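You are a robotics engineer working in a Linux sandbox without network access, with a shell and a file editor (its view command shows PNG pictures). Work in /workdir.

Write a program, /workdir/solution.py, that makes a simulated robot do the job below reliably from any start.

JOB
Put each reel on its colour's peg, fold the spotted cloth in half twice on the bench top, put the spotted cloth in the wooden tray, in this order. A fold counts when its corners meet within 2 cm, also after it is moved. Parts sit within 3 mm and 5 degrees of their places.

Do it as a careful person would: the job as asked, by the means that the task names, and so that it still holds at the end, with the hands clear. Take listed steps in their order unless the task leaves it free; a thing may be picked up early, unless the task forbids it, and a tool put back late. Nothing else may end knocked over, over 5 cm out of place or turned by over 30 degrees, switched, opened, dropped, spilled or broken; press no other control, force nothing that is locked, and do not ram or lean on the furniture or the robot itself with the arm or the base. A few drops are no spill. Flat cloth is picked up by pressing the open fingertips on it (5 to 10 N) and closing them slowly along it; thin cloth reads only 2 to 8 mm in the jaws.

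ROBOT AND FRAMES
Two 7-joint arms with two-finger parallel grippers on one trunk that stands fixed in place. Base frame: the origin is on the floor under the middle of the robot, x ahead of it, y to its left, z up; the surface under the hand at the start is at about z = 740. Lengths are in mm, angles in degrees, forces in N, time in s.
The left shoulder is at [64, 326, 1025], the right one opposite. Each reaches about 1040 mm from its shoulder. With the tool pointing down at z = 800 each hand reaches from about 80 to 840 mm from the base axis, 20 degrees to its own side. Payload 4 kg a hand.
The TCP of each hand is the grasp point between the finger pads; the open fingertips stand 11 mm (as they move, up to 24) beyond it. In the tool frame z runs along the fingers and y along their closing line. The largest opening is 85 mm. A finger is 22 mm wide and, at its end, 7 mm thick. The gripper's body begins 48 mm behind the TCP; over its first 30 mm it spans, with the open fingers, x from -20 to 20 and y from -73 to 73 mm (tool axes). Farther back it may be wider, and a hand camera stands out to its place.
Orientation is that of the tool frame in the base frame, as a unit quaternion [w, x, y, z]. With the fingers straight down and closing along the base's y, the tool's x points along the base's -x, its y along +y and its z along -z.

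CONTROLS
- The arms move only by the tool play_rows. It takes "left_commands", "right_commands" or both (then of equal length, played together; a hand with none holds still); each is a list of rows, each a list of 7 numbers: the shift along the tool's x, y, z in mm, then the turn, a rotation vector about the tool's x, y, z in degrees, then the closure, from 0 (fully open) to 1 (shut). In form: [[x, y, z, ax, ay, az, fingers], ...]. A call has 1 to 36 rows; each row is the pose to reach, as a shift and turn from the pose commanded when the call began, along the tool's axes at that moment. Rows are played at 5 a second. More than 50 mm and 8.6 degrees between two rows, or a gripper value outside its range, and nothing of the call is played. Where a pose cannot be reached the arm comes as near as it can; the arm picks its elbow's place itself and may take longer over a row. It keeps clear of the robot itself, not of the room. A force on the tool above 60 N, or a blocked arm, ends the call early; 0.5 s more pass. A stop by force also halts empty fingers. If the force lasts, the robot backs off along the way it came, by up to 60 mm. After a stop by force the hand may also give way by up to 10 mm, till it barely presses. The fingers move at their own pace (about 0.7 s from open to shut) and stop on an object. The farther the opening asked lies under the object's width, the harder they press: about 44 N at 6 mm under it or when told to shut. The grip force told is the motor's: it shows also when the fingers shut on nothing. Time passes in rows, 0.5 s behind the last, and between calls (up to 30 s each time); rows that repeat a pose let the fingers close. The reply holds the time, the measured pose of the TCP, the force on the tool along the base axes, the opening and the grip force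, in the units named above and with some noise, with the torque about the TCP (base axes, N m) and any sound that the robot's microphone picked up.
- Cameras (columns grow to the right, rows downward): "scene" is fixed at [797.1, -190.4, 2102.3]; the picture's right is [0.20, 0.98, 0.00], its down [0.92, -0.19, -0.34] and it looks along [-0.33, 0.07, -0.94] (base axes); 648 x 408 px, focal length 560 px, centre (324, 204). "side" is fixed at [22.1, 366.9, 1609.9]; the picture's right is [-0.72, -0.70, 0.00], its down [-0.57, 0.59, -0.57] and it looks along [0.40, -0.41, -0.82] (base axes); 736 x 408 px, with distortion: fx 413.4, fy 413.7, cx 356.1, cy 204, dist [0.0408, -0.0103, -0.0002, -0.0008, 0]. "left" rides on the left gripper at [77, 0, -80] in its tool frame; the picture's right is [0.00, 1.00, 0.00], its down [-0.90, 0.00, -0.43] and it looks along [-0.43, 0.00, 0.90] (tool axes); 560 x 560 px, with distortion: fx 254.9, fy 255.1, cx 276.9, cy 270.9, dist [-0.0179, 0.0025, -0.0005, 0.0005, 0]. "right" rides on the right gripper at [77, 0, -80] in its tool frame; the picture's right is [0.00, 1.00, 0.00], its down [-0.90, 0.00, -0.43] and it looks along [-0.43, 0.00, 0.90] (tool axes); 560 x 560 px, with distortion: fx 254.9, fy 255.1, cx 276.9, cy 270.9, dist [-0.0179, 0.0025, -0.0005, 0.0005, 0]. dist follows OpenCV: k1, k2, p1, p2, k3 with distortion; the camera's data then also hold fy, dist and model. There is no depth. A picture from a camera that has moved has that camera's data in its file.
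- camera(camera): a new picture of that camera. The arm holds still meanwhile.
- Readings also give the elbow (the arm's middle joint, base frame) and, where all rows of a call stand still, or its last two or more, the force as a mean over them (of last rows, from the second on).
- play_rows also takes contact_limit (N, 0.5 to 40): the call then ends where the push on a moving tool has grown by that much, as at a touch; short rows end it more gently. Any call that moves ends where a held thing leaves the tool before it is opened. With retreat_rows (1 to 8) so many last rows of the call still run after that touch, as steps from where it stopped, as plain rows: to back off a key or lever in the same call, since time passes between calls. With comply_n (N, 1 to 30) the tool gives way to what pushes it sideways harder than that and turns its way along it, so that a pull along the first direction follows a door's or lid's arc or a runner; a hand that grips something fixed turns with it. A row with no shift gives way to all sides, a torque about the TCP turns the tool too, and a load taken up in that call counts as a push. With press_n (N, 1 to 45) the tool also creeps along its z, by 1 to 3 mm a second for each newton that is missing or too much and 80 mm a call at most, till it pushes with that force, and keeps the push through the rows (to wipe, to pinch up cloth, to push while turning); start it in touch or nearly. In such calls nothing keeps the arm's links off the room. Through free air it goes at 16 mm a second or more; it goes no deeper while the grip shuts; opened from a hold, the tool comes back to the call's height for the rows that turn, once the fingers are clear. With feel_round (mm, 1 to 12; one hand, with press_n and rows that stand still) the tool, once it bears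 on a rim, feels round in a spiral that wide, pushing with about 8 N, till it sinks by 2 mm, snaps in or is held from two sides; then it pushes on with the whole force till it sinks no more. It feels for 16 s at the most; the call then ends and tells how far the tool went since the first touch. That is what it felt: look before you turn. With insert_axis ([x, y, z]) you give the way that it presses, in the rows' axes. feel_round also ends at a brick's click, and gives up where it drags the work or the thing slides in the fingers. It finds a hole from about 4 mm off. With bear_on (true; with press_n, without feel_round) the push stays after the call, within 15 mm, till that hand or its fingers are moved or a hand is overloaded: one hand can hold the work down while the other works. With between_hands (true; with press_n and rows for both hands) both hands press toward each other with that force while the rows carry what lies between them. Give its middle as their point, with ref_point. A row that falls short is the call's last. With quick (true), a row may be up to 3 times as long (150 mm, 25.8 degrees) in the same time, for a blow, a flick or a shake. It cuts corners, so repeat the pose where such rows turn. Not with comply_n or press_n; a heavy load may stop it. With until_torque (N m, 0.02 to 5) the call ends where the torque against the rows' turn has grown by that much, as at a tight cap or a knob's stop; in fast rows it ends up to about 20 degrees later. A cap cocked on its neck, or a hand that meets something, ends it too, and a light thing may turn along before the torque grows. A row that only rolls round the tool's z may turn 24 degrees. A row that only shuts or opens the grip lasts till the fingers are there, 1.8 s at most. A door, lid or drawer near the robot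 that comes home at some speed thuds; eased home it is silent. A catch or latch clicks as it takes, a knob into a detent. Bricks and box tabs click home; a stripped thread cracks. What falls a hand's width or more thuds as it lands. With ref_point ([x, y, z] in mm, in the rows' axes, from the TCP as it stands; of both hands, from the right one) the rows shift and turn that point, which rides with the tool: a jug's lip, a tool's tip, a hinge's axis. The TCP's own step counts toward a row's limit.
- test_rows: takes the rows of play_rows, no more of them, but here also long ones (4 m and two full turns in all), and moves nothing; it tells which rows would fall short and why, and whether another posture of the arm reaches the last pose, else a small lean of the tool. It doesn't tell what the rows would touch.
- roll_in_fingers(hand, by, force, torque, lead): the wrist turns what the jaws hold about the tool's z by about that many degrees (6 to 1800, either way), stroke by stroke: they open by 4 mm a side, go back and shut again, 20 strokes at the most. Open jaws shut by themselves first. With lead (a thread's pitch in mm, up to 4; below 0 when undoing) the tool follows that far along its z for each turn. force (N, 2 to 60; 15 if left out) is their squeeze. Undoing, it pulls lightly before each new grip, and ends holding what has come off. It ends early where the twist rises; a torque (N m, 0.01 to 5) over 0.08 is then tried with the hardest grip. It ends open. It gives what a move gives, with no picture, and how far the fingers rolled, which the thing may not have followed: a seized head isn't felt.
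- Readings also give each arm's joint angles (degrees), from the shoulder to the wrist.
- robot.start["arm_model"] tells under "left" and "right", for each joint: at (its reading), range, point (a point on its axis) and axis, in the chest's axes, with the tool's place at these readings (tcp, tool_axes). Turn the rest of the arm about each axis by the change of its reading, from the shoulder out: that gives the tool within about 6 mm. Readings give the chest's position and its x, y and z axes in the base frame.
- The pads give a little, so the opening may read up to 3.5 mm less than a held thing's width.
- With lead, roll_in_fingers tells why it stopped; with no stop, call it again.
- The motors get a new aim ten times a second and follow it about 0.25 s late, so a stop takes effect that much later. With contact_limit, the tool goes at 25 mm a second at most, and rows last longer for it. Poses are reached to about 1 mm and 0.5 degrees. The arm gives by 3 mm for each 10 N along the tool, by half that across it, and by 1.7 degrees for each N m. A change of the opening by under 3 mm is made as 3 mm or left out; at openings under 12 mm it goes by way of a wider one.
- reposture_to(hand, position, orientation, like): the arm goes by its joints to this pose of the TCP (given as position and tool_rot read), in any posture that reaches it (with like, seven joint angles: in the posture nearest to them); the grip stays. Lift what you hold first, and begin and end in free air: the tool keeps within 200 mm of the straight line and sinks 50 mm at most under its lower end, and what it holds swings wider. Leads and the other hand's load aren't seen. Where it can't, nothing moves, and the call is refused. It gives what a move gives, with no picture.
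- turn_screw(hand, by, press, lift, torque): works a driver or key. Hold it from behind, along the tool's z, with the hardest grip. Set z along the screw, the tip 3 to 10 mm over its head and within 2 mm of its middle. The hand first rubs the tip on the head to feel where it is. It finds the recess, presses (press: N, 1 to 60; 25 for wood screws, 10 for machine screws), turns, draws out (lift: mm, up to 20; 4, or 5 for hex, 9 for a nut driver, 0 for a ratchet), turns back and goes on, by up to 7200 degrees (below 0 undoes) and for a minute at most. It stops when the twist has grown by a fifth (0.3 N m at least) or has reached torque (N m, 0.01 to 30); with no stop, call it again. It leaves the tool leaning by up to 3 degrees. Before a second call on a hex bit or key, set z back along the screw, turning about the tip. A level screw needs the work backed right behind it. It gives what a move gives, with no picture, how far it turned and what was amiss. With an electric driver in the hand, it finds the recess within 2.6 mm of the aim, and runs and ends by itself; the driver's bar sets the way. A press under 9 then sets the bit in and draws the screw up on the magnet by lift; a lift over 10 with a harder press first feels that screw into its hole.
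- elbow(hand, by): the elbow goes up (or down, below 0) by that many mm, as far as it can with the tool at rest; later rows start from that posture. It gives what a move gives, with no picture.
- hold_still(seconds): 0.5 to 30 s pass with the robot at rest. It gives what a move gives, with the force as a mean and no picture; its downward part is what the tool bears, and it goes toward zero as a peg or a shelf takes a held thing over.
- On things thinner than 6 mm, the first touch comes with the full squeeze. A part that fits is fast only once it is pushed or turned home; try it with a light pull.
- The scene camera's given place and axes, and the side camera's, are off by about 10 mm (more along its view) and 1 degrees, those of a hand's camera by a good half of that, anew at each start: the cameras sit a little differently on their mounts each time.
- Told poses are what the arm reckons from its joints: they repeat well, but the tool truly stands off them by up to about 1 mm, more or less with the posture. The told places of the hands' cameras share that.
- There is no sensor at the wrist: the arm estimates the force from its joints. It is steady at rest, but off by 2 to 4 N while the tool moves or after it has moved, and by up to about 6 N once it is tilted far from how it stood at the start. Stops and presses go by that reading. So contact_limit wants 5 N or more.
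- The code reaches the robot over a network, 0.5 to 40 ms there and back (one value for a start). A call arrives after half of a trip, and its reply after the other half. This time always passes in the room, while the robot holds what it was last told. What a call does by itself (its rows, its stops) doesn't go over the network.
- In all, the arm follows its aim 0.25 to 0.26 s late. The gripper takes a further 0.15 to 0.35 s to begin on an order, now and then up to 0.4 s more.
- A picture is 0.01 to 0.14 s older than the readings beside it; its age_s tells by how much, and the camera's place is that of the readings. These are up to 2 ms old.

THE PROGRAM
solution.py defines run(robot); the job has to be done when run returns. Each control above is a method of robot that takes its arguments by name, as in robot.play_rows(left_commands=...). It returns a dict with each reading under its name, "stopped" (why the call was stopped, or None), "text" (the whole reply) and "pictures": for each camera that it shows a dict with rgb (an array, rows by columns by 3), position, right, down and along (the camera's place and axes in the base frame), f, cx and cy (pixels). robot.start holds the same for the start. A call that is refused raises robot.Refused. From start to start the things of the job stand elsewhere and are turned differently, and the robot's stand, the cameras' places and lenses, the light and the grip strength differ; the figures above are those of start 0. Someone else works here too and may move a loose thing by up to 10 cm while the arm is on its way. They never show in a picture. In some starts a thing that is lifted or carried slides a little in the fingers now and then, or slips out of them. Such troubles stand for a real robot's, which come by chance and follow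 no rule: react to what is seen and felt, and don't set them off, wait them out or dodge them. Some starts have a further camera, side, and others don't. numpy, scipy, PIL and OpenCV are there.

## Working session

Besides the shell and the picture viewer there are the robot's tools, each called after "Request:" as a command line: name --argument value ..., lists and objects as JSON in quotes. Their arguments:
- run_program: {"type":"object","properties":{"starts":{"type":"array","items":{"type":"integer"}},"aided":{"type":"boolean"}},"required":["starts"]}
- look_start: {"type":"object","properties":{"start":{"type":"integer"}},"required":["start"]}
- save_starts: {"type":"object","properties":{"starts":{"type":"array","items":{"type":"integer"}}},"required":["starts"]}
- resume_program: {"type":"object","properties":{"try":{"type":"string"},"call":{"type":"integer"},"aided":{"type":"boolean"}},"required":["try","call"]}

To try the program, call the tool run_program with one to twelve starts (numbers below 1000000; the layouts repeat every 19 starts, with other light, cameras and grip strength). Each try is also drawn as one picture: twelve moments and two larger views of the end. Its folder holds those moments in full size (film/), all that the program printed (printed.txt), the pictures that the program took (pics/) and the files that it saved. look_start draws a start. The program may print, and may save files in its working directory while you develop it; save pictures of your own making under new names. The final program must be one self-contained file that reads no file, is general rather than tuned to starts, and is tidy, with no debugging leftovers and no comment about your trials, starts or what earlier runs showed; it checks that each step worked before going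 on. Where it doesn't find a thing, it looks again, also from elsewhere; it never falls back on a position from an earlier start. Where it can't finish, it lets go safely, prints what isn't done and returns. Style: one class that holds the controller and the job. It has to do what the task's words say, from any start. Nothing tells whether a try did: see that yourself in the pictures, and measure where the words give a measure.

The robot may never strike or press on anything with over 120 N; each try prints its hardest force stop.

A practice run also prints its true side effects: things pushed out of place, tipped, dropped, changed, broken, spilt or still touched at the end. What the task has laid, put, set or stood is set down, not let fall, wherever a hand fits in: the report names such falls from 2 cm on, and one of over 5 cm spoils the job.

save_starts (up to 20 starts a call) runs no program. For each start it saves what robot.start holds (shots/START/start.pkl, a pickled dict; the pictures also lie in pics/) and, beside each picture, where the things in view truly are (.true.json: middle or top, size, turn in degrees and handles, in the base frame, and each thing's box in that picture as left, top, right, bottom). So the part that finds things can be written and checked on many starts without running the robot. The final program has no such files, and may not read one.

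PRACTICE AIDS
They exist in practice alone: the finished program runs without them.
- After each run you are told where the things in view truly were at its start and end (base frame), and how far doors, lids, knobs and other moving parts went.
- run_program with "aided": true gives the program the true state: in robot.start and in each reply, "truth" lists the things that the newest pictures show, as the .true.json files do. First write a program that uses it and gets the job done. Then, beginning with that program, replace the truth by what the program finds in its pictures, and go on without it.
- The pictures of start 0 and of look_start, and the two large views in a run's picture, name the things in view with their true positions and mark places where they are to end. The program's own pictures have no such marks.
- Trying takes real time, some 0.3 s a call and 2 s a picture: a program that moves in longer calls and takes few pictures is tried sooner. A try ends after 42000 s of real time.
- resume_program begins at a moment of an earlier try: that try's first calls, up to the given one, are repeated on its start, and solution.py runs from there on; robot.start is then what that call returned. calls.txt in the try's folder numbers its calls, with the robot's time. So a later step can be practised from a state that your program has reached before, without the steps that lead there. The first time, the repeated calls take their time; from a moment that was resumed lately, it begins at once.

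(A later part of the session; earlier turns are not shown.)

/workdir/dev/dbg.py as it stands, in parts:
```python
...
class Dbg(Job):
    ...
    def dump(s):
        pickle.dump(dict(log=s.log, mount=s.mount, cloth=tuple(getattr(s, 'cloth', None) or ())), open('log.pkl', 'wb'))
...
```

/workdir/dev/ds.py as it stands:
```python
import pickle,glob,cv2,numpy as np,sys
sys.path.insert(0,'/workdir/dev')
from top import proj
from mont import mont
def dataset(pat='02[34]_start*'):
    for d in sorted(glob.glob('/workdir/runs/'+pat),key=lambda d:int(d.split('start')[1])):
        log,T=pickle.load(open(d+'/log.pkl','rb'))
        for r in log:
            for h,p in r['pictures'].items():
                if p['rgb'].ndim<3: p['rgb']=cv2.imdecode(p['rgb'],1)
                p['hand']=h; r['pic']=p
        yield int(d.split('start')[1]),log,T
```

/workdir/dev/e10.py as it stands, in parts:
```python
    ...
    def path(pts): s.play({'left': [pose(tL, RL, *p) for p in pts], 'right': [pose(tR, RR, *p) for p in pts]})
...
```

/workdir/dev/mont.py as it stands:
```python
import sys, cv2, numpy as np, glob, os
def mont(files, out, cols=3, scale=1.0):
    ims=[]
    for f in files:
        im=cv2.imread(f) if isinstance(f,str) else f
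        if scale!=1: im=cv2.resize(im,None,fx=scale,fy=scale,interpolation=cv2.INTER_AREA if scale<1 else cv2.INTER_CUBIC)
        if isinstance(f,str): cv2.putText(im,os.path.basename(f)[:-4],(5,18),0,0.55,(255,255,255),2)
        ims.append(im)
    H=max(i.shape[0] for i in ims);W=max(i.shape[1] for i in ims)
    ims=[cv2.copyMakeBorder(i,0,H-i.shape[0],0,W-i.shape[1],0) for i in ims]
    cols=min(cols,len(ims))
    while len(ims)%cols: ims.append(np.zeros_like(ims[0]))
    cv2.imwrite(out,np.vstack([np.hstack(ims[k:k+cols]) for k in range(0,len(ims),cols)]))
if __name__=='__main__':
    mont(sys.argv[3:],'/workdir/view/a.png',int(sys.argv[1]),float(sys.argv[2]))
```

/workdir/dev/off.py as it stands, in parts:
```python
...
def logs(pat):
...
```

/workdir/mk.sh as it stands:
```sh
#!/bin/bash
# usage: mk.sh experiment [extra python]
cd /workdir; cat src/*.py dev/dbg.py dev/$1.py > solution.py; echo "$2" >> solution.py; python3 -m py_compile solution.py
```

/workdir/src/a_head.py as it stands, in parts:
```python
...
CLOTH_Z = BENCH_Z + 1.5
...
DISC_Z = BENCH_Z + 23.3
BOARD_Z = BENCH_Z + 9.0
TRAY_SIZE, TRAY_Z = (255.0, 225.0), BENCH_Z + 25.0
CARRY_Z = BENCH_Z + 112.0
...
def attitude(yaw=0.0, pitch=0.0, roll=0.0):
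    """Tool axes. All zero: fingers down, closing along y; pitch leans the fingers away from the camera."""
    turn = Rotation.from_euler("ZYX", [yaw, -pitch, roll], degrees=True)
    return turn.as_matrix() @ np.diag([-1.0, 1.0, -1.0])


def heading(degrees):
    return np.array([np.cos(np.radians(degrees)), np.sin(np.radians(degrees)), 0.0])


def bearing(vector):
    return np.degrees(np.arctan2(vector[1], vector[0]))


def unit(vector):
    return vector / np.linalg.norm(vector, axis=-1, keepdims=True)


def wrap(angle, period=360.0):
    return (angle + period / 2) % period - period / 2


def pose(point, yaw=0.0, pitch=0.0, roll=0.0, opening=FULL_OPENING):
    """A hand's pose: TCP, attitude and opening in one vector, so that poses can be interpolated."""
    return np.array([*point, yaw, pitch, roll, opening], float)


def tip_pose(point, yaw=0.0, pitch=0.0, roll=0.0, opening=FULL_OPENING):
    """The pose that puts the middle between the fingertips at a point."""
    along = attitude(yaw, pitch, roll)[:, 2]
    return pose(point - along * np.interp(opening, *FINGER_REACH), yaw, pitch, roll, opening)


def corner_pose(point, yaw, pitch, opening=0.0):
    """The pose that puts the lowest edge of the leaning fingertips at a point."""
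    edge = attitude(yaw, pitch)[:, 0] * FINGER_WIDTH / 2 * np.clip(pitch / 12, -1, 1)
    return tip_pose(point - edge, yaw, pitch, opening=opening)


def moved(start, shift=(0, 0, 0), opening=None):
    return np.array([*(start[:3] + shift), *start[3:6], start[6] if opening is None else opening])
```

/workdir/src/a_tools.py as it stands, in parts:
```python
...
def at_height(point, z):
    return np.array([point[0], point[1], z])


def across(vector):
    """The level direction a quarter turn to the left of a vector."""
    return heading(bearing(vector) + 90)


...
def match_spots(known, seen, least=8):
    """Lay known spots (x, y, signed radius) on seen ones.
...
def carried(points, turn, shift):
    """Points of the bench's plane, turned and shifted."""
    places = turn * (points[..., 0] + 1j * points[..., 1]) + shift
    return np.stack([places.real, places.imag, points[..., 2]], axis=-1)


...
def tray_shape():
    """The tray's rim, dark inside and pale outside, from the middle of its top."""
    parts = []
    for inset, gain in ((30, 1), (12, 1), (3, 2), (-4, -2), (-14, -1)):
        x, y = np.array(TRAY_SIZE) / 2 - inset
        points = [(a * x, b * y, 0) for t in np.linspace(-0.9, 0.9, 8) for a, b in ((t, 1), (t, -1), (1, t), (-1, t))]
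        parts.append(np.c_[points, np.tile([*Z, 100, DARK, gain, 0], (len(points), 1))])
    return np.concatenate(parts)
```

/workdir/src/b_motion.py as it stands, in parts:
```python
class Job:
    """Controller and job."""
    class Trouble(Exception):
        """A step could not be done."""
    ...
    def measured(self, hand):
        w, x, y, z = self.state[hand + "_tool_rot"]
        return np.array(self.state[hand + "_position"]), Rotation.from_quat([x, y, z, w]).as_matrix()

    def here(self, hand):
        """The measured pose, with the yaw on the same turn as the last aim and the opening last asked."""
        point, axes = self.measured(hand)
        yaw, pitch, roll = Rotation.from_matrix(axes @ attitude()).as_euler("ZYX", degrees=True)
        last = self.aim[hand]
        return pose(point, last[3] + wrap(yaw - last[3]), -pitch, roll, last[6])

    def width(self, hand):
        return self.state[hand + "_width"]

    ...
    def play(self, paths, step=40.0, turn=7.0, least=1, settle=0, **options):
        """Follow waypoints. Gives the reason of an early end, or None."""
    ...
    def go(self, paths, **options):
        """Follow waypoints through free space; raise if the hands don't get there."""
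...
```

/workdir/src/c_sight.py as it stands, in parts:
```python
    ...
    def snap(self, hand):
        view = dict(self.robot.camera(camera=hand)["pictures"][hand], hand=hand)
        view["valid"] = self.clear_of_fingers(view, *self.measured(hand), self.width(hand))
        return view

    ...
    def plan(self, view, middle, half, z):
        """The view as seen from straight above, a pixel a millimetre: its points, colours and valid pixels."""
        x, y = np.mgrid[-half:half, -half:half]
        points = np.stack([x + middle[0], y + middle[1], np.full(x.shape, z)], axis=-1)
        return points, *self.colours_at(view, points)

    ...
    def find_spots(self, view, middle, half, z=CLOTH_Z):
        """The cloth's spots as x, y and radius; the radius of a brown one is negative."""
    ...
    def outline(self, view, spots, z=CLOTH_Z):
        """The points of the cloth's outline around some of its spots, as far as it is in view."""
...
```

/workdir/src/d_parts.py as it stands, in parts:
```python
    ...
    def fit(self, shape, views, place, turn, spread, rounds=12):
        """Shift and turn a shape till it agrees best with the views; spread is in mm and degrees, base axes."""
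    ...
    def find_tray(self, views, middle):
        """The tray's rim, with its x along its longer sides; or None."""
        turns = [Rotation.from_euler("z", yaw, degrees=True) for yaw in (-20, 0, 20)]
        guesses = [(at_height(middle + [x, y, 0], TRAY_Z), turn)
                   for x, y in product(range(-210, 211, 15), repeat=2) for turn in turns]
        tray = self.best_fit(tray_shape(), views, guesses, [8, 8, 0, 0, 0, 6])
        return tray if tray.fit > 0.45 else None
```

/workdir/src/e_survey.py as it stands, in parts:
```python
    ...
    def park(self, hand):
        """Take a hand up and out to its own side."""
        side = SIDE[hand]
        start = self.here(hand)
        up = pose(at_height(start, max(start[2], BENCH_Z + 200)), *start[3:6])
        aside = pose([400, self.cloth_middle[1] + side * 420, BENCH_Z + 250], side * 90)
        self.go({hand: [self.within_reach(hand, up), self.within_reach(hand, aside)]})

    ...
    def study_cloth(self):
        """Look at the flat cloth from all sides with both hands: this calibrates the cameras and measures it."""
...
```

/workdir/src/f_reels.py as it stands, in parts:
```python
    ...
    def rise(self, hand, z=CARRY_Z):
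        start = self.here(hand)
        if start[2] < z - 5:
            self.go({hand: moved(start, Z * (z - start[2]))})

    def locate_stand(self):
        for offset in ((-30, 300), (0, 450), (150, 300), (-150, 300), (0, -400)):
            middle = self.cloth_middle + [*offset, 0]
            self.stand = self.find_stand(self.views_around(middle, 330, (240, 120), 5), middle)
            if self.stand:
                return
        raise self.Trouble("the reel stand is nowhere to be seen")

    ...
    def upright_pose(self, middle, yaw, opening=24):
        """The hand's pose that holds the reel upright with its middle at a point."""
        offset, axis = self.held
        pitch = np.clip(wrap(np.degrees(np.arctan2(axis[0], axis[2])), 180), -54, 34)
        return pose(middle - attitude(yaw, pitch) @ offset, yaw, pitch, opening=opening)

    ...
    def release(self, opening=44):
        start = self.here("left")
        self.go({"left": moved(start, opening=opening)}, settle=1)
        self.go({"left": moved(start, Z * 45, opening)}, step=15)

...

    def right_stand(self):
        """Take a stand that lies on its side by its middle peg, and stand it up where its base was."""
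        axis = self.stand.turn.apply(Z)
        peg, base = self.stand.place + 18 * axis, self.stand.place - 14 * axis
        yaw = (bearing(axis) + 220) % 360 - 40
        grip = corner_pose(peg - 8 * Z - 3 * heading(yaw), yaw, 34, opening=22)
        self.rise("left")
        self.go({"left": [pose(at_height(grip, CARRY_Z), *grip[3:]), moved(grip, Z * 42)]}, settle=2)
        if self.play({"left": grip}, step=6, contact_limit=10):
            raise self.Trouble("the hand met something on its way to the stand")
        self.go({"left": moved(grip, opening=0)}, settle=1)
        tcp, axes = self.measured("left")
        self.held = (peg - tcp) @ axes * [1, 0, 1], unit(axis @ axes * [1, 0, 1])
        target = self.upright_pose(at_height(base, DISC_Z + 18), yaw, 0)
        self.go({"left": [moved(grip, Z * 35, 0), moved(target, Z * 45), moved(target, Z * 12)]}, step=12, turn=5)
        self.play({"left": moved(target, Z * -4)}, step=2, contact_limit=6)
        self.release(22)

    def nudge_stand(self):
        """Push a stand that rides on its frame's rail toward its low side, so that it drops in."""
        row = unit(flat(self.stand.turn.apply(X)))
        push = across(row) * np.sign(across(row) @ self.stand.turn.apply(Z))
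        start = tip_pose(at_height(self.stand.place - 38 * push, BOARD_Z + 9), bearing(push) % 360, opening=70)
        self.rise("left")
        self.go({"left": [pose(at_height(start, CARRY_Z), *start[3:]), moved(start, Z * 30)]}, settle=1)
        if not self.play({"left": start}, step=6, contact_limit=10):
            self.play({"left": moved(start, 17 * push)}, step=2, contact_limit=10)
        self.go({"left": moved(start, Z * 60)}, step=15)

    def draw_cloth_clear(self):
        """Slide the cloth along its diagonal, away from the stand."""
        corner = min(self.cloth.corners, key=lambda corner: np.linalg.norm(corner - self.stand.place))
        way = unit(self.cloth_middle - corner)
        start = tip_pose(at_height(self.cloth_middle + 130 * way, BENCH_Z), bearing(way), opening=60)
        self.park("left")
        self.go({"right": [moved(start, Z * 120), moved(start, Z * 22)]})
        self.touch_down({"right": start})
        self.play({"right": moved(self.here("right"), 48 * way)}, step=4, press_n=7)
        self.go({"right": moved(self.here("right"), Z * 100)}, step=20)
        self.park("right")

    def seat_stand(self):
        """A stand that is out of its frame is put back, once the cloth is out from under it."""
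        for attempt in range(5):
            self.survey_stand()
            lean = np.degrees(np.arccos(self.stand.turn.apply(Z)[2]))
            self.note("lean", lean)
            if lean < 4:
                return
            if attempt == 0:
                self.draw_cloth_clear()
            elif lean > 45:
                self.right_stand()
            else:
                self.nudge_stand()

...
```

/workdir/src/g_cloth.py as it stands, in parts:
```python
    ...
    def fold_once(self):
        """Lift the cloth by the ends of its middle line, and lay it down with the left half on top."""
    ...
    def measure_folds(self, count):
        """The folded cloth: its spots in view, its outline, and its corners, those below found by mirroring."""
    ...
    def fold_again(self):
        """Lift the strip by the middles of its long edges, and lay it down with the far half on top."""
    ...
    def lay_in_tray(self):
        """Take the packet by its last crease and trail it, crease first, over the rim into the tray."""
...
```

View /workdir/view/a.png

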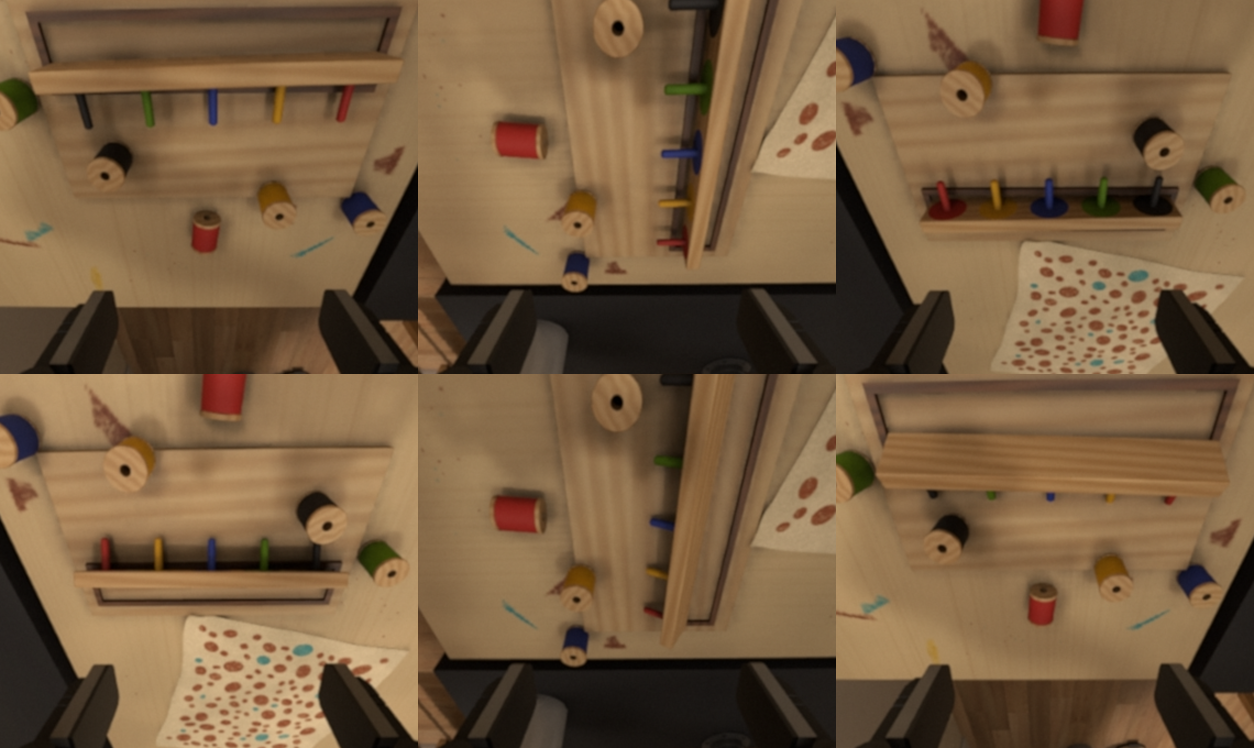

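```bash
cd /workdir && cat > dev/x_t.py <<'EOF'
def run(robot):
    s = Dbg(robot); s.aim['left'] = pose([0,0,0], 270, opening=22)
    def st(tag):
        s.snap('left'); t = s.now.get('reel stand'); print(tag, s.here('left'), s.width('left'), s.state['left_force'], s.state['left_ft_torque'], s.state['stopped'], t and (t['centre'], t['tilt']))
    st('start')
    s.play({'left': moved(s.here('left'), opening=0)}, settle=1); st('shut')
    for k in range(4):
        s.play({'left': moved(s.here('left'), Z * 9, 0)}, step=5); st('lift')
    s.dump()
EOF
./mk.sh x_t
```

```text
(no output)
```

Request:
resume_program --try "031_start10" --call 55 --aided true

```text
start 10: the program ran to its end; ended at 104 s after 11 calls; force stops 0; side effects: reel stand is still touched; picture: runs/032_start10/film.png
truly, at the start (base frame, mm): red waxed thread reel middle [391.0, 276.0, 754.0], turned -5.0 degrees; yellow waxed thread reel middle [325.0, 230.0, 769.0], turned -177.0 degrees; blue waxed thread reel middle [235.0, 246.0, 760.0], turned 47.0 degrees; green waxed thread reel middle [544.0, 140.0, 760.0], turned -27.0 degrees; black waxed thread reel middle [471.0, 189.0, 769.0], turned -109.0 degrees; spotted cloth middle [441.0, -107.0, 741.0], its own corners [[332.0, 105.0, 754.0], [253.0, -240.0, 741.0], [543.0, -316.0, 741.0], [621.0, 38.0, 742.0]], 100% lying open; bench top top [585.0, -205.0, 740.0], turned -90.0 degrees; sewing tray top [332.0, -463.0, 745.0], turned -89.0 degrees; reel stand middle [384.0, 134.0, 769.0], turned 91.0 degrees; reel board middle [385.0, 150.0, 747.0], turned -90.0 degrees
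truly, at the end (base frame, mm): red waxed thread reel middle [391.0, 276.0, 754.0], turned -5.0 degrees; yellow waxed thread reel middle [325.0, 230.0, 769.0], turned -177.0 degrees; blue waxed thread reel middle [235.0, 246.0, 760.0], turned 47.0 degrees; green waxed thread reel middle [544.0, 140.0, 760.0], turned -27.0 degrees; black waxed thread reel middle [471.0, 189.0, 769.0], turned -110.0 degrees; spotted cloth middle [464.0, -146.0, 741.0], its own corners [[358.0, 68.0, 752.0], [274.0, -278.0, 741.0], [563.0, -357.0, 741.0], [645.0, -4.0, 742.0]], 100% lying open; bench top top [585.0, -205.0, 740.0], turned -90.0 degrees; sewing tray top [332.0, -463.0, 745.0], turned -89.0 degrees; reel stand middle [384.0, 134.0, 805.0], turned -84.0 degrees; reel board middle [385.0, 150.0, 747.0], turned -90.0 degrees; wooden tray middle [332.0, -463.0, 752.0], turned -89.0 degrees; teal t-shirt middle [579.0, -696.0, 772.0], its own corners (two of the hem, then the upper outer ends) [[491.0, -704.0, 742.0], [564.0, -691.0, 741.0], [624.0, -794.0, 741.0], [520.0, -620.0, 741.0]], the middle of its top edge [666.0, -719.0, 742.0], 21% lying open
start [384.5 149.7 784.4 271.5  34.1  -0.2  22. ] 22.0 [-0.9, -0.1, 1.5] [0.4, -0.22, 0.1] None ([384.0, 134.0, 769.0], 90)
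shut [384.6 149.8 784.5 271.5  34.1  -0.2   0. ] 6.8 [-0.7, 0.2, 1.6] [0.36, -0.26, 0.09] None ([384.0, 134.0, 769.0], 90)
lift [384.1 149.8 794.  271.4  34.1  -0.2   0. ] 6.8 [-1.0, -0.8, -0.4] [0.43, -0.33, -0.14] None ([384.0, 134.0, 778.0], 90)
lift [384.  149.5 802.9 271.6  34.   -0.1   0. ] 6.8 [-0.5, -0.7, -1.1] [0.23, -0.29, -0.2] None ([384.0, 134.0, 787.0], 90)
lift [384.1 149.7 812.1 271.6  34.   -0.1   0. ] 6.8 [-1.0, -0.6, -1.0] [0.05, -0.16, -0.19] None ([384.0, 134.0, 796.0], 90)
lift [384.  149.9 820.1 271.4  34.1  -0.2   0. ] 6.8 [-0.5, 0.1, -1.0] [0.21, -0.1, -0.14] None ([384.0, 134.0, 804.0], 90)
```

```bash
cd /workdir && cat > dev/x_t.py <<'EOF'
def run(robot):
    s = Dbg(robot); s.aim['left'] = pose([0,0,0], 270, opening=22)
    def st(tag):
        s.snap('left'); t = s.now.get('reel stand'); print(tag, s.here('left'), s.width('left'), s.state['left_force'], s.state['stopped'], t and (t['centre'], t['tilt']))
    grip = s.here('left'); peg = np.array([384.2, 143.1, 767.2]); axis = Y; base = peg - 32 * Y
    s.play({'left': moved(s.here('left'), opening=0)}, settle=1); st('shut')
    tcp, axes = s.measured("left")
    s.held = (peg - tcp) @ axes * [1, 0, 1], unit(axis @ axes * [1, 0, 1])
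    target = s.upright_pose(at_height(base, DISC_Z + 18), 271.4, 0); print(target)
    s.play({"left": moved(grip, Z * 35, 0)}, step=12); st('up')
    a, b = moved(grip, Z * 35, 0), moved(target, Z * 45)
    for t in (0.25, 0.5, 0.75, 1):
        s.play({"left": a + (b - a) * t}, step=12, turn=5); st('turn')
    s.play({"left": moved(target, Z * 12)}, step=12); st('down')
    s.play({"left": moved(target, Z * -4)}, step=2, contact_limit=6); st('set')
    s.release(22); st('free')
    s.dump()
EOF
./mk.sh x_t
```

```text
(no output)
```

Request:
resume_program --try "031_start10" --call 55 --aided true

```text
start 10: the program ran to its end; ended at 113 s after 19 calls; force stops 0; side effects: none; picture: runs/033_start10/film.png
truly, at the start (base frame, mm): red waxed thread reel middle [391.0, 276.0, 754.0], turned -5.0 degrees; yellow waxed thread reel middle [325.0, 230.0, 769.0], turned -177.0 degrees; blue waxed thread reel middle [235.0, 246.0, 760.0], turned 47.0 degrees; green waxed thread reel middle [544.0, 140.0, 760.0], turned -27.0 degrees; black waxed thread reel middle [471.0, 189.0, 769.0], turned -109.0 degrees; spotted cloth middle [441.0, -107.0, 741.0], its own corners [[332.0, 105.0, 754.0], [253.0, -240.0, 741.0], [543.0, -316.0, 741.0], [621.0, 38.0, 742.0]], 100% lying open; bench top top [585.0, -205.0, 740.0], turned -90.0 degrees; sewing tray top [332.0, -463.0, 745.0], turned -89.0 degrees; reel stand middle [384.0, 134.0, 769.0], turned 91.0 degrees; reel board middle [385.0, 150.0, 747.0], turned -90.0 degrees
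truly, at the end (base frame, mm): red waxed thread reel middle [391.0, 276.0, 754.0], turned -5.0 degrees; yellow waxed thread reel middle [325.0, 230.0, 769.0], turned -177.0 degrees; blue waxed thread reel middle [235.0, 246.0, 760.0], turned 47.0 degrees; green waxed thread reel middle [544.0, 140.0, 760.0], turned -27.0 degrees; black waxed thread reel middle [471.0, 189.0, 769.0], turned -110.0 degrees; spotted cloth middle [464.0, -146.0, 741.0], its own corners [[358.0, 68.0, 752.0], [274.0, -278.0, 741.0], [563.0, -357.0, 741.0], [645.0, -4.0, 742.0]], 100% lying open; bench top top [585.0, -205.0, 740.0], turned -90.0 degrees; sewing tray top [332.0, -463.0, 745.0], turned -89.0 degrees; reel stand middle [384.0, 110.0, 776.0], turned -89.0 degrees; reel board middle [385.0, 150.0, 747.0], turned -90.0 degrees; wooden tray middle [332.0, -463.0, 752.0], turned -89.0 degrees; teal t-shirt middle [579.0, -696.0, 772.0], its own corners (two of the hem, then the upper outer ends) [[491.0, -704.0, 742.0], [564.0, -691.0, 741.0], [624.0, -794.0, 741.0], [520.0, -620.0, 741.0]], the middle of its top edge [666.0, -719.0, 742.0], 21% lying open
shut [384.6 149.8 784.4 271.5  34.1  -0.2   0. ] 6.8 [-0.7, 0.2, 1.6] None ([384.0, 134.0, 769.0], 90)
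[384.6  94.1 788.5 271.4 -54.    0.    0. ]
up [383.2 150.  819.5 271.6  34.   -0.1   0. ] 6.8 [-1.8, 0.1, 0.0] None ([383.0, 134.0, 804.0], 90)
turn [384.8 135.3 823.5 271.3  12.1  -0.1   0. ] 6.8 [-1.1, -1.5, -1.1] None ([385.0, 126.0, 803.0], 68)
turn [384.8 122.3 826.3 271.8  -9.8   0.1   0. ] 6.8 [-0.9, -0.7, -1.0] None ([385.0, 122.0, 804.0], 46)
turn [385.3 108.1 830.1 271.4 -31.9  -0.2   0. ] 6.8 [-1.3, 0.7, -0.8] None ([385.0, 116.0, 809.0], 24)
turn [384.1  93.1 833.  271.3 -53.9   0.2   0. ] 6.8 [-1.6, 0.9, -0.8] None ([384.0, 109.0, 817.0], 2)
down [384.1  95.  800.5 271.3 -53.9   0.    0. ] 6.8 [0.6, 0.0, 0.1] None ([384.0, 110.0, 784.0], 2)
set [384.8  94.8 792.8 271.3 -54.4   0.    0. ] 6.8 [-0.8, 0.5, 0.5] stopped in row 7 (left hand): the force on the tool changed by as much as was asked; the commanded pose now lies on the row's line, as far along as the tool got ([384.0, 111.0, 776.0], 1)
free [384.5  94.8 837.6 271.4 -54.3   0.1  22. ] 22.0 [-0.2, 0.4, -0.3] None ([384.0, 110.0, 776.0], 0)
```

```bash
cd /workdir && python3 - <<'EOF'
p='/workdir/src/f_reels.py'; s=open(p).read()
a=s.index('    def right_stand(self):'); b=s.index('    def draw_cloth_clear(')
s=s[:a]+'''    def nudge_stand(self):
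        """Push a stand that rides on a rail toward its low side, or roll one that lies back onto its base."""
        row, axis = self.stand.turn.apply([X, Z])
        low = across(row) * np.sign(across(row) @ axis)
        if axis[2] > 0.7:
            point, push, length = at_height(self.stand.place - 38 * low, BOARD_Z + 9), low, 18
        else:
            point, push, length = self.stand.place + 22 * low + 12 * Z, -low, 32
        start = tip_pose(point, bearing(push) % 360, opening=40)
        self.rise("left")
        self.go({"left": [pose(at_height(start, CARRY_Z), *start[3:]), moved(start, Z * 30)]}, settle=1)
        if not self.play({"left": start}, step=6, contact_limit=10):
            self.play({"left": moved(start, length * push)}, step=2, contact_limit=10)
        self.go({"left": moved(self.here("left"), Z * 60 - 3 * push)}, step=15)

'''+s[b:]
s=s.replace('''            elif lean > 45:
                self.right_stand()
''','').replace('for attempt in range(5):','for attempt in range(6):')
open(p,'w').write(s)
EOF
./mk.sh x_stand; sed -i "s/t\['turn'\]/t['yaw']/" /tmp/a.py; cat > /tmp/a.py <<'EOF'
import sys; sys.path.insert(0,'/workdir/dev')
from off import *
for n,s,L in logs('031_start*'):
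    T={}
    for v in L: T.update(v['truth'])
    t=T['wooden tray']; vs=[L[2],L[4]]; 
    r=s.fit(tray_shape(),vs,at_height(t['centre'],TRAY_Z),Rotation.identity(),[5,5,0,0,0,3])
    print(n, r and (r.place-t['centre'],round(wrap(bearing(r.turn.apply(X))-90-t['yaw'],180),1),round(r.fit,2)), s.find_tray(vs,np.array(T['reel stand']['centre'])+[0,-600,0]))
EOF
python3 /tmp/a.py
```

```text
4 (array([ 6.2, 25.8, 13. ]), np.float64(-2.3), np.float64(0.62)) None
10 (array([ 6.7, 20.9, 13. ]), np.float64(0.7), np.float64(0.52)) None
16 (array([ 1.6, 20. , 13. ]), np.float64(0.2), np.float64(0.56)) None
```

Request:
run_program --starts '[10,29]' --aided true

```text
start 10: the program ran to its end; ended at 121 s after 68 calls; force stops 0; side effects: none; picture: runs/034_start10/film.png
truly, at the start (base frame, mm): red waxed thread reel middle [391.0, 276.0, 754.0], turned -5.0 degrees; yellow waxed thread reel middle [325.0, 230.0, 769.0], turned -177.0 degrees; blue waxed thread reel middle [235.0, 246.0, 760.0], turned 47.0 degrees; green waxed thread reel middle [544.0, 140.0, 760.0], turned -27.0 degrees; black waxed thread reel middle [471.0, 189.0, 769.0], turned -109.0 degrees; spotted cloth middle [441.0, -107.0, 741.0], its own corners [[332.0, 105.0, 754.0], [253.0, -240.0, 741.0], [543.0, -316.0, 741.0], [621.0, 38.0, 742.0]], 100% lying open; bench top top [585.0, -205.0, 740.0], turned -90.0 degrees; sewing tray top [332.0, -463.0, 745.0], turned -89.0 degrees; reel stand middle [384.0, 134.0, 769.0], turned 91.0 degrees; reel board middle [385.0, 150.0, 747.0], turned -90.0 degrees
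truly, at the end (base frame, mm): red waxed thread reel middle [391.0, 276.0, 754.0], turned -5.0 degrees; yellow waxed thread reel middle [325.0, 230.0, 769.0], turned -177.0 degrees; blue waxed thread reel middle [235.0, 246.0, 760.0], turned 47.0 degrees; green waxed thread reel middle [544.0, 140.0, 760.0], turned -27.0 degrees; black waxed thread reel middle [471.0, 189.0, 769.0], turned -109.0 degrees; spotted cloth middle [463.0, -147.0, 741.0], its own corners [[355.0, 68.0, 751.0], [274.0, -280.0, 741.0], [564.0, -357.0, 741.0], [643.0, -3.0, 742.0]], 100% lying open; bench top top [585.0, -205.0, 740.0], turned -90.0 degrees; sewing tray top [332.0, -463.0, 745.0], turned -89.0 degrees; reel board middle [385.0, 150.0, 747.0], turned -90.0 degrees; reel stand middle [385.0, 85.0, 776.0], turned -89.0 degrees; wooden tray middle [332.0, -463.0, 752.0], turned -89.0 degrees
lean [  1.    1.2 -90.3] [384.7 125.6 767.1] 0.61 [[384.0, 134.0, 769.0], [385.0, 150.0, 747.0]] [332.0, 105.0, 754.0]
lean [  1.3   0.8 -90.1] [384.5 125.3 766.8] 0.61 [[384.0, 134.0, 769.0], [385.0, 150.0, 747.0]] [355.0, 67.0, 752.0]
lean [ 1.2  0.5 -0.6] [385.3  84.9 767.1] 0.8 [[385.0, 85.0, 776.0], [385.0, 150.0, 747.0]] [355.0, 68.0, 751.0]
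DONE 121.0

start 29: the program ran to its end; ended at 193 s after 104 calls; force stops 0; side effects: none; picture: runs/034_start29/film.png
truly, at the start (base frame, mm): red waxed thread reel middle [391.0, 276.0, 754.0], turned -5.0 degrees; yellow waxed thread reel middle [325.0, 230.0, 769.0], turned -177.0 degrees; blue waxed thread reel middle [234.0, 246.0, 760.0], turned 47.0 degrees; green waxed thread reel middle [544.0, 140.0, 760.0], turned -27.0 degrees; black waxed thread reel middle [471.0, 189.0, 769.0], turned -109.0 degrees; spotted cloth middle [442.0, -106.0, 741.0], its own corners [[332.0, 105.0, 754.0], [253.0, -240.0, 741.0], [544.0, -316.0, 741.0], [621.0, 38.0, 742.0]], 100% lying open; bench top top [585.0, -205.0, 740.0], turned -90.0 degrees; sewing tray top [333.0, -463.0, 745.0], turned -89.0 degrees; reel stand middle [384.0, 134.0, 769.0], turned 91.0 degrees; reel board middle [385.0, 150.0, 747.0], turned -90.0 degrees
truly, at the end (base frame, mm): red waxed thread reel middle [391.0, 276.0, 754.0], turned -5.0 degrees; yellow waxed thread reel middle [325.0, 230.0, 769.0], turned -177.0 degrees; blue waxed thread reel middle [234.0, 246.0, 760.0], turned 47.0 degrees; green waxed thread reel middle [544.0, 140.0, 760.0], turned -27.0 degrees; black waxed thread reel middle [471.0, 189.0, 769.0], turned -109.0 degrees; spotted cloth middle [463.0, -149.0, 741.0], its own corners [[349.0, 34.0, 741.0], [274.0, -280.0, 741.0], [565.0, -357.0, 741.0], [641.0, -3.0, 742.0]], 100% lying open; bench top top [585.0, -205.0, 740.0], turned -90.0 degrees; sewing tray top [333.0, -463.0, 745.0], turned -89.0 degrees; reel board middle [385.0, 150.0, 747.0], turned -90.0 degrees; reel stand middle [386.0, 43.0, 763.0], turned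 -89.0 degrees; wooden tray middle [333.0, -463.0, 752.0], turned -89.0 degrees
lean [  1.3   0.8 -90.9] [384.3 125.6 768.2] 0.63 [[384.0, 134.0, 769.0], [385.0, 150.0, 747.0]] [332.0, 105.0, 754.0]
lean [  1.4   0.8 -90.1] [384.3 125.7 767.7] 0.62 [[384.0, 134.0, 769.0], [385.0, 150.0, 747.0]] [355.0, 67.0, 751.0]
lean [-0.6  0.3 14.1] [385.1  77.5 767. ] 0.79 [[386.0, 76.0, 775.0], [385.0, 150.0, 747.0]] [353.0, 61.0, 753.0]
lean [-0.5  0.2 14.4] [384.8  64.2 763.2] 0.8 [[385.0, 63.0, 771.0], [385.0, 150.0, 747.0]] [354.0, 47.0, 752.0]
lean [ 0.   0.1 13.8] [384.6  51.8 760.1] 0.8 [[385.0, 50.0, 768.0], [385.0, 150.0, 747.0]] [351.0, 36.0, 741.0]
lean [ 0.6  0.1 -2.7] [385.1  42.6 755.5] 0.78 [[386.0, 43.0, 763.0], [385.0, 150.0, 747.0]] [349.0, 34.0, 741.0]
DONE 192.8
```

```bash
cd /workdir && python3 - <<'EOF'
p='/workdir/src/f_reels.py'; s=open(p).read()
a=s.index('    def nudge_stand(self):'); b=s.index('    def draw_cloth_clear(')
s=s[:a]+'''    def right_stand(self):
        """Take a stand that lies on its side by its middle peg, and turn it up onto the place where its base was."""
        axis = self.stand.turn.apply(Z)
        peg, base = self.stand.place + 18 * axis, self.stand.place - 14 * axis
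        yaw = (bearing(axis) + 220) % 360 - 40
        grip = corner_pose(peg - 8 * Z - 3 * heading(yaw), yaw, 34, opening=22)
        self.rise("left")
        self.go({"left": [pose(at_height(grip, CARRY_Z), *grip[3:]), moved(grip, Z * 42)]}, settle=2)
        if self.play({"left": grip}, step=6, contact_limit=10):
            raise self.Trouble("the hand met something on its way to the stand")
        self.go({"left": moved(grip, opening=0)}, settle=1)
        tcp, axes = self.measured("left")
        way = []
        for angle in np.radians(np.linspace(0, 88, 9)):
            point = at_height(peg + (base - peg) * np.sin(angle), BOARD_Z + 10 + 20 * np.cos(angle) + 32 * np.sin(angle))
            pitch = grip[4] - np.degrees(angle)
            way.append(pose(point - attitude(yaw, pitch) @ ((peg - tcp) @ axes), yaw, pitch, opening=0))
        self.go({"left": way}, step=6, turn=5)
        self.play({"left": moved(way[-1], Z * -14)}, step=2, contact_limit=6)
        self.release(22)

    def nudge_stand(self):
        """Push a stand that rides on a rail of its frame toward its low side, so that it drops in."""
        row, axis = self.stand.turn.apply([X, Z])
        push = across(row) * np.sign(across(row) @ axis)
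        start = tip_pose(at_height(self.stand.place - 38 * push, BOARD_Z + 9), bearing(push) % 360, opening=70)
        self.rise("left")
        self.go({"left": [pose(at_height(start, CARRY_Z), *start[3:]), moved(start, Z * 30)]}, settle=1)
        if not self.play({"left": start}, step=6, contact_limit=10):
            self.play({"left": moved(start, 17 * push)}, step=2, contact_limit=10)
        self.go({"left": moved(start, Z * 60)}, step=15)

'''+s[b:]
s=s.replace('''                self.draw_cloth_clear()
''','''                self.draw_cloth_clear()
            elif lean > 45:
                self.right_stand()
''').replace('for attempt in range(6):','for attempt in range(4):')
open(p,'w').write(s)
p='/workdir/src/a_tools.py'; s=open(p).read()
s=s.replace("(-4, -2), (-14, -1))","(-4, -2), (-14, -2))")
open(p,'w').write(s)
EOF
cat > dev/x_fold.py <<'EOF'
class Exp(Dbg):
    def gaps(s):
        C = np.array(s.T['spotted cloth']['own_corners']); d = lambda i, j: int(round(np.linalg.norm(C[i] - C[j])))
        return C, [d(0, 1), d(2, 3), d(0, 3), d(1, 2), d(0, 2), d(1, 3)]
    def note(s, tag, *x):
        if tag == 'close': print(x[0][0], x[1][:2], x[2] and len(x[2][2]), end=' ')
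        elif tag == 'hold': print(*x[0], sep='/', end=' ')
        elif tag == 'ends': print('ends', np.array(x[0]), end=' ')
        elif tag == 'folds':
            C, g = s.gaps(); i = lambda a: a[..., :2].round().astype(int).tolist()
            print('\nF', x[0], 'gaps', g[:2] if x[0] == 1 else g, 'top-bottom', i(C[[0, 3]] - C[[1, 2]]), *(['far-near', i(C[[3, 2]] - C[[0, 1]])] if x[0] == 2 else []), 'est err', i(x[1] - C))
    def locate_tray(s):
        super().locate_tray(); t = s.T['wooden tray']; print('tray', (s.tray.place - t['centre'])[:2], round(wrap(bearing(s.tray.turn.apply(X)) - 90 - t['yaw'], 180), 1), round(s.tray.fit, 2), end=' ')
def run(robot):
    s = Exp(robot); s.reels = {}
    try:
        s.study_cloth(); s.locate_stand(); s.seat_stand(); s.park('left'); s.locate_tray()
        s.fold_once(); s.fold_again(); s.lay_in_tray(); s.measure_folds(2)
        print('DONE', (np.array(s.T['spotted cloth']['own_corners']) - s.T['wooden tray']['centre']).astype(int).tolist())
    except Job.Trouble as e:
        print('TROUBLE', e, [l[:200] for l in s.state['text'].split('\n') if 'row' in l])
    finally: s.dump()
EOF
./mk.sh x_fold
```

```text
(no output)
```

Request:
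run_program --starts '[0,1,29]' --aided true

```text
start 0: the program ran to its end; ended at 212 s after 109 calls; force stops 0; side effects: none; picture: runs/035_start0/film.png
truly, at the start (base frame, mm): red waxed thread reel middle [431.0, 271.0, 769.0], turned -25.0 degrees; yellow waxed thread reel middle [553.0, 245.0, 769.0], turned -90.0 degrees; blue waxed thread reel middle [354.0, 322.0, 754.0], turned 174.0 degrees; green waxed thread reel middle [299.0, 238.0, 769.0], turned -101.0 degrees; black waxed thread reel middle [426.0, 216.0, 769.0], turned -104.0 degrees; spotted cloth middle [501.0, -94.0, 741.0], its own corners [[370.0, 112.0, 741.0], [327.0, -248.0, 741.0], [624.0, -292.0, 741.0], [667.0, 68.0, 742.0]], 100% lying open; bench top top [635.0, -155.0, 740.0], turned -90.0 degrees; sewing tray top [391.0, -423.0, 745.0], turned -95.0 degrees; reel board middle [435.0, 200.0, 747.0], turned -90.0 degrees; reel stand middle [435.0, 160.0, 771.0], turned -90.0 degrees; wooden tray middle [391.0, -423.0, 752.0], turned -95.0 degrees
truly, at the end (base frame, mm): red waxed thread reel middle [431.0, 271.0, 769.0], turned -25.0 degrees; yellow waxed thread reel middle [553.0, 245.0, 769.0], turned -90.0 degrees; blue waxed thread reel middle [354.0, 322.0, 754.0], turned 174.0 degrees; green waxed thread reel middle [299.0, 238.0, 769.0], turned -101.0 degrees; black waxed thread reel middle [426.0, 216.0, 769.0], turned -104.0 degrees; spotted cloth middle [379.0, -447.0, 749.0], its own corners [[287.0, -369.0, 746.0], [294.0, -372.0, 748.0], [313.0, -362.0, 749.0], [311.0, -369.0, 754.0]], 26% lying open; bench top top [635.0, -155.0, 740.0], turned -90.0 degrees; sewing tray top [391.0, -423.0, 745.0], turned -95.0 degrees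; wooden tray middle [391.0, -423.0, 752.0], turned -95.0 degrees; reel stand middle [435.0, 160.0, 771.0], turned -90.0 degrees; reel board middle [435.0, 200.0, 747.0], turned -90.0 degrees; teal t-shirt middle [629.0, -646.0, 772.0], its own corners (two of the hem, then the upper outer ends) [[541.0, -654.0, 742.0], [614.0, -641.0, 741.0], [674.0, -744.0, 741.0], [570.0, -570.0, 741.0]], the middle of its top edge [716.0, -669.0, 742.0], 21% lying open
tray [-4.9 -0.5] -0.2 0.62 ends [142.2 160.2] l [ 0.9 -0.3] 24 r [0.2 1. ] 46 2.0/2.4 2.0/2.4 2.0/2.4 2.0/2.4 
F 1 gaps [10, 8] top-bottom [[-7, 7], [-7, 0]] est err [[-2, 1], [-18, -1], [-19, 23], [-2, 3]]
ends [82.  87.3] l [1.6 2.2] 46 r [0.7 0.8] 55 2.8/6.0 2.8/2.4 2.8/2.4 2.8/2.4 tray [-5.  -0.8] -0.0 0.62 
F 2 gaps [8, 3, 29, 23, 30, 22] top-bottom [[-1, 8], [-1, 1]] far-near [[18, -22], [18, -15]] est err [[13, 1], [-14, 39], [20, 15], [-1, 2]]
r [ 3.6 -7.3] 14 4.4 4.0 
F 2 gaps [8, 9, 25, 21, 27, 18] top-bottom [[-7, 3], [-2, -7]] far-near [[24, 0], [19, 10]] est err [[-25, -4], [-118, -143], [59, 78], [-3, 4]]
DONE [[-104, 54, -6], [-97, 51, -4], [-78, 61, -3], [-80, 54, 2]]

start 1: the program ran to its end; ended at 208 s after 109 calls; force stops 0; side effects: none; picture: runs/035_start1/film.png
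truly, at the start (base frame, mm): red waxed thread reel middle [313.0, 4.0, 754.0], turned -89.0 degrees; yellow waxed thread reel middle [478.0, 118.0, 769.0], turned -160.0 degrees; blue waxed thread reel middle [329.0, 127.0, 760.0], turned -171.0 degrees; green waxed thread reel middle [423.0, 154.0, 764.0], turned 129.0 degrees; black waxed thread reel middle [534.0, 74.0, 769.0], turned -113.0 degrees; spotted cloth middle [568.0, -244.0, 741.0], its own corners [[479.0, -20.0, 757.0], [368.0, -361.0, 741.0], [650.0, -462.0, 741.0], [761.0, -118.0, 742.0]], 100% lying open; bench top top [685.0, -305.0, 740.0], turned -90.0 degrees; sewing tray top [491.0, -572.0, 745.0], turned -90.0 degrees; reel stand middle [485.0, 10.0, 771.0], turned -90.0 degrees; reel board middle [485.0, 50.0, 747.0], turned -90.0 degrees; wooden tray middle [491.0, -572.0, 752.0], turned -90.0 degrees
truly, at the end (base frame, mm): red waxed thread reel middle [313.0, 4.0, 754.0], turned -89.0 degrees; yellow waxed thread reel middle [478.0, 118.0, 769.0], turned -160.0 degrees; blue waxed thread reel middle [329.0, 127.0, 760.0], turned -171.0 degrees; green waxed thread reel middle [423.0, 154.0, 764.0], turned 129.0 degrees; black waxed thread reel middle [534.0, 74.0, 769.0], turned -113.0 degrees; spotted cloth middle [489.0, -597.0, 750.0], its own corners [[387.0, -527.0, 746.0], [399.0, -530.0, 748.0], [423.0, -504.0, 746.0], [437.0, -521.0, 753.0]], 28% lying open; bench top top [685.0, -305.0, 740.0], turned -90.0 degrees; sewing tray top [491.0, -572.0, 745.0], turned -90.0 degrees; wooden tray middle [491.0, -572.0, 752.0], turned -90.0 degrees; reel stand middle [485.0, 10.0, 771.0], turned -90.0 degrees; teal t-shirt middle [679.0, -796.0, 772.0], its own corners (two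 of the hem, then the upper outer ends) [[592.0, -803.0, 742.0], [664.0, -791.0, 741.0], [725.0, -894.0, 741.0], [620.0, -720.0, 741.0]], the middle of its top edge [766.0, -819.0, 742.0], 21% lying open; reel board middle [485.0, 50.0, 747.0], turned -90.0 degrees
tray [-2.3 -3.8] -0.2 0.6 ends [143.  159.8] l [0.1 1.3] 22 r [0.1 0.1] 38 2.4/2.4 2.4/2.4 2.4/2.4 2.4/2.4 
F 1 gaps [10, 8] top-bottom [[-7, 7], [-7, 0]] est err [[1, -2], [-12, 0], [-14, 20], [0, 1]]
ends [82.3 86.9] l [-0.1  1.5] 45 r [-0.  -0.1] 55 3.2/6.0 3.2/3.2 3.2/3.2 3.2/3.2 tray [-2.1 -3.6] -0.3 0.59 
F 2 gaps [16, 11, 42, 38, 50, 28] top-bottom [[-3, 16], [-10, 3]] far-near [[25, -33], [32, -20]] est err [[15, 2], [-74, 79], [52, -13], [2, 1]]
r [ 1.1 -1.5] 16 3.6 3.2 
F 2 gaps [13, 23, 51, 35, 43, 39] top-bottom [[-12, 3], [14, -17]] far-near [[50, 6], [24, 26]] est err [[-109, -69], [-96, -396], [-2, 149], [0, -1]]
DONE [[-104, 45, -6], [-92, 42, -4], [-68, 68, -6], [-54, 51, 1]]

start 29: the program ran to its end; ended at 248 s after 128 calls; force stops 1, the hardest at 64 N; side effects: sewing tray is still touched; cover cloth is still touched; picture: runs/035_start29/film.png
truly, at the start (base frame, mm): red waxed thread reel middle [391.0, 276.0, 754.0], turned -5.0 degrees; yellow waxed thread reel middle [325.0, 230.0, 769.0], turned -177.0 degrees; blue waxed thread reel middle [234.0, 246.0, 760.0], turned 47.0 degrees; green waxed thread reel middle [544.0, 140.0, 760.0], turned -27.0 degrees; black waxed thread reel middle [471.0, 189.0, 769.0], turned -109.0 degrees; spotted cloth middle [442.0, -106.0, 741.0], its own corners [[332.0, 105.0, 754.0], [253.0, -240.0, 741.0], [544.0, -316.0, 741.0], [621.0, 38.0, 742.0]], 100% lying open; bench top top [585.0, -205.0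, 740.0], turned -90.0 degrees; sewing tray top [333.0, -463.0, 745.0], turned -89.0 degrees; reel stand middle [384.0, 134.0, 769.0], turned 91.0 degrees; reel board middle [385.0, 150.0, 747.0], turned -90.0 degrees
truly, at the end (base frame, mm): red waxed thread reel middle [391.0, 276.0, 754.0], turned -5.0 degrees; yellow waxed thread reel middle [324.0, 230.0, 769.0], turned -177.0 degrees; blue waxed thread reel middle [234.0, 246.0, 760.0], turned 47.0 degrees; green waxed thread reel middle [544.0, 140.0, 760.0], turned -27.0 degrees; black waxed thread reel middle [470.0, 189.0, 769.0], turned -110.0 degrees; spotted cloth middle [328.0, -495.0, 755.0], its own corners [[243.0, -425.0, 741.0], [247.0, -432.0, 743.0], [260.0, -419.0, 743.0], [258.0, -424.0, 748.0]], 20% lying open; bench top top [585.0, -205.0, 740.0], turned -90.0 degrees; sewing tray top [342.0, -644.0, 745.0], turned -87.0 degrees; wooden tray middle [342.0, -644.0, 752.0], turned -87.0 degrees; teal t-shirt middle [579.0, -696.0, 772.0], its own corners (two of the hem, then the upper outer ends) [[492.0, -703.0, 742.0], [564.0, -691.0, 741.0], [624.0, -794.0, 741.0], [520.0, -620.0, 741.0]], the middle of its top edge [666.0, -719.0, 742.0], 21% lying open; reel board middle [384.0, 150.0, 747.0], turned -90.0 degrees; reel stand middle [385.0, 109.0, 776.0], turned -89.0 degrees
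tray [-3.8 -1.9] 0.1 0.56 ends [140.1 161.6] l [-0.6 -0.2] 20 r [0.9 0.7] 49 2.4/2.4 2.4/2.4 2.4/2.4 2.4/2.4 
F 1 gaps [9, 8] top-bottom [[-6, 6], [-7, 0]] est err [[-4, 5], [-14, -1], [-14, 23], [-2, 3]]
ends [82.1 87. ] l [-0.5  0.6] 44 r [-0.1 -0.2] 55 2.7/2.7 2.7/2.7 2.7/2.7 2.7/3.2 tray [-3.6 -1.7] -0.1 0.55 
F 2 gaps [7, 7, 15, 21, 18, 17] top-bottom [[6, 4], [-4, 3]] far-near [[9, -10], [19, -9]] est err [[8, 21], [-11, 41], [18, 15], [1, 2]]
r [ 4.4 -7. ] 10 7.1 TROUBLE a move ended early (stopped in row 3 (right hand): the force on the tool passed its limit at 64 N (the readings are from after the stop); the commanded pose is now the measured one) ['stopped in row 3 (right hand): the force on the tool passed its limit at 64 N (the readings are from after the stop); the commanded pose is now the measured one']
```

```bash
cd /workdir && cat > dev/t3.py <<'EOF'
import sys; sys.path.insert(0,'/workdir/dev')
from off import *
from mont import mont
def over(s,v,z,half=190,sc=1.3):
    C=np.array(v['truth']['spotted cloth']['own_corners']); m=np.array(v['truth']['spotted cloth']['centre'])
    P,rgb,valid=s.plan(v,m,half,z); im=cv2.resize((rgb*1.2).clip(0,255).astype(np.uint8)[:,:,::-1],None,fx=sc,fy=sc)
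    px=lambda p:tuple(((p[1::-1]-P[0,0,1::-1]+.5)*sc).astype(int).tolist())
    sp=s.find_spots(v,m,330,z); M=match_spots(s.cloth.spots,sp)
    if M:
        for p in s.outline(v,sp[M[3]],z): cv2.circle(im,px(p),0,(0,0,255),-1)
        for p in carried(s.cloth.outline,*M[:2])[::3]: cv2.circle(im,px(p),0,(255,0,0),-1)
        for p in sp[M[3]]: cv2.circle(im,px(p),2,(0,255,0),-1)
    for k,p in enumerate(C): cv2.putText(im,str(k),px(p),0,0.5,(0,0,0),1); cv2.circle(im,px(p),2,(0,0,0),-1)
    return im
if __name__=='__main__':
    ims=[]
    for n,s,L in logs(sys.argv[1]):
        for i in eval(sys.argv[2]):
            if i<len(L): ims.append(over(s,L[i],CLOTH_Z+3))
        print(n,[(i,v['hand'][0],int(v['tcp'][0][2])) for i,v in enumerate(L)][15:])
    mont(ims,'/workdir/view/a.png',int(sys.argv[3]),1)
EOF
python3 dev/t3.py '035_start[01]' '(24,25,30)' 3
```

```text
0 [(15, 'l', 931), (16, 'l', 930), (17, 'l', 931), (18, 'r', 1051), (19, 'r', 1050), (20, 'r', 980), (21, 'r', 981), (22, 'l', 822), (23, 'r', 822), (24, 'r', 911), (25, 'r', 911), (26, 'l', 824), (27, 'r', 823), (28, 'r', 1052), (29, 'r', 1051), (30, 'r', 911), (31, 'r', 911), (32, 'r', 820), (33, 'r', 911), (34, 'r', 910)]
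1 [(15, 'l', 930), (16, 'l', 931), (17, 'l', 931), (18, 'r', 1051), (19, 'r', 1051), (20, 'r', 982), (21, 'r', 981), (22, 'l', 822), (23, 'r', 823), (24, 'r', 910), (25, 'r', 911), (26, 'l', 824), (27, 'r', 824), (28, 'r', 1052), (29, 'r', 1050), (30, 'r', 912), (31, 'r', 911), (32, 'r', 821), (33, 'r', 910), (34, 'r', 911)]
```

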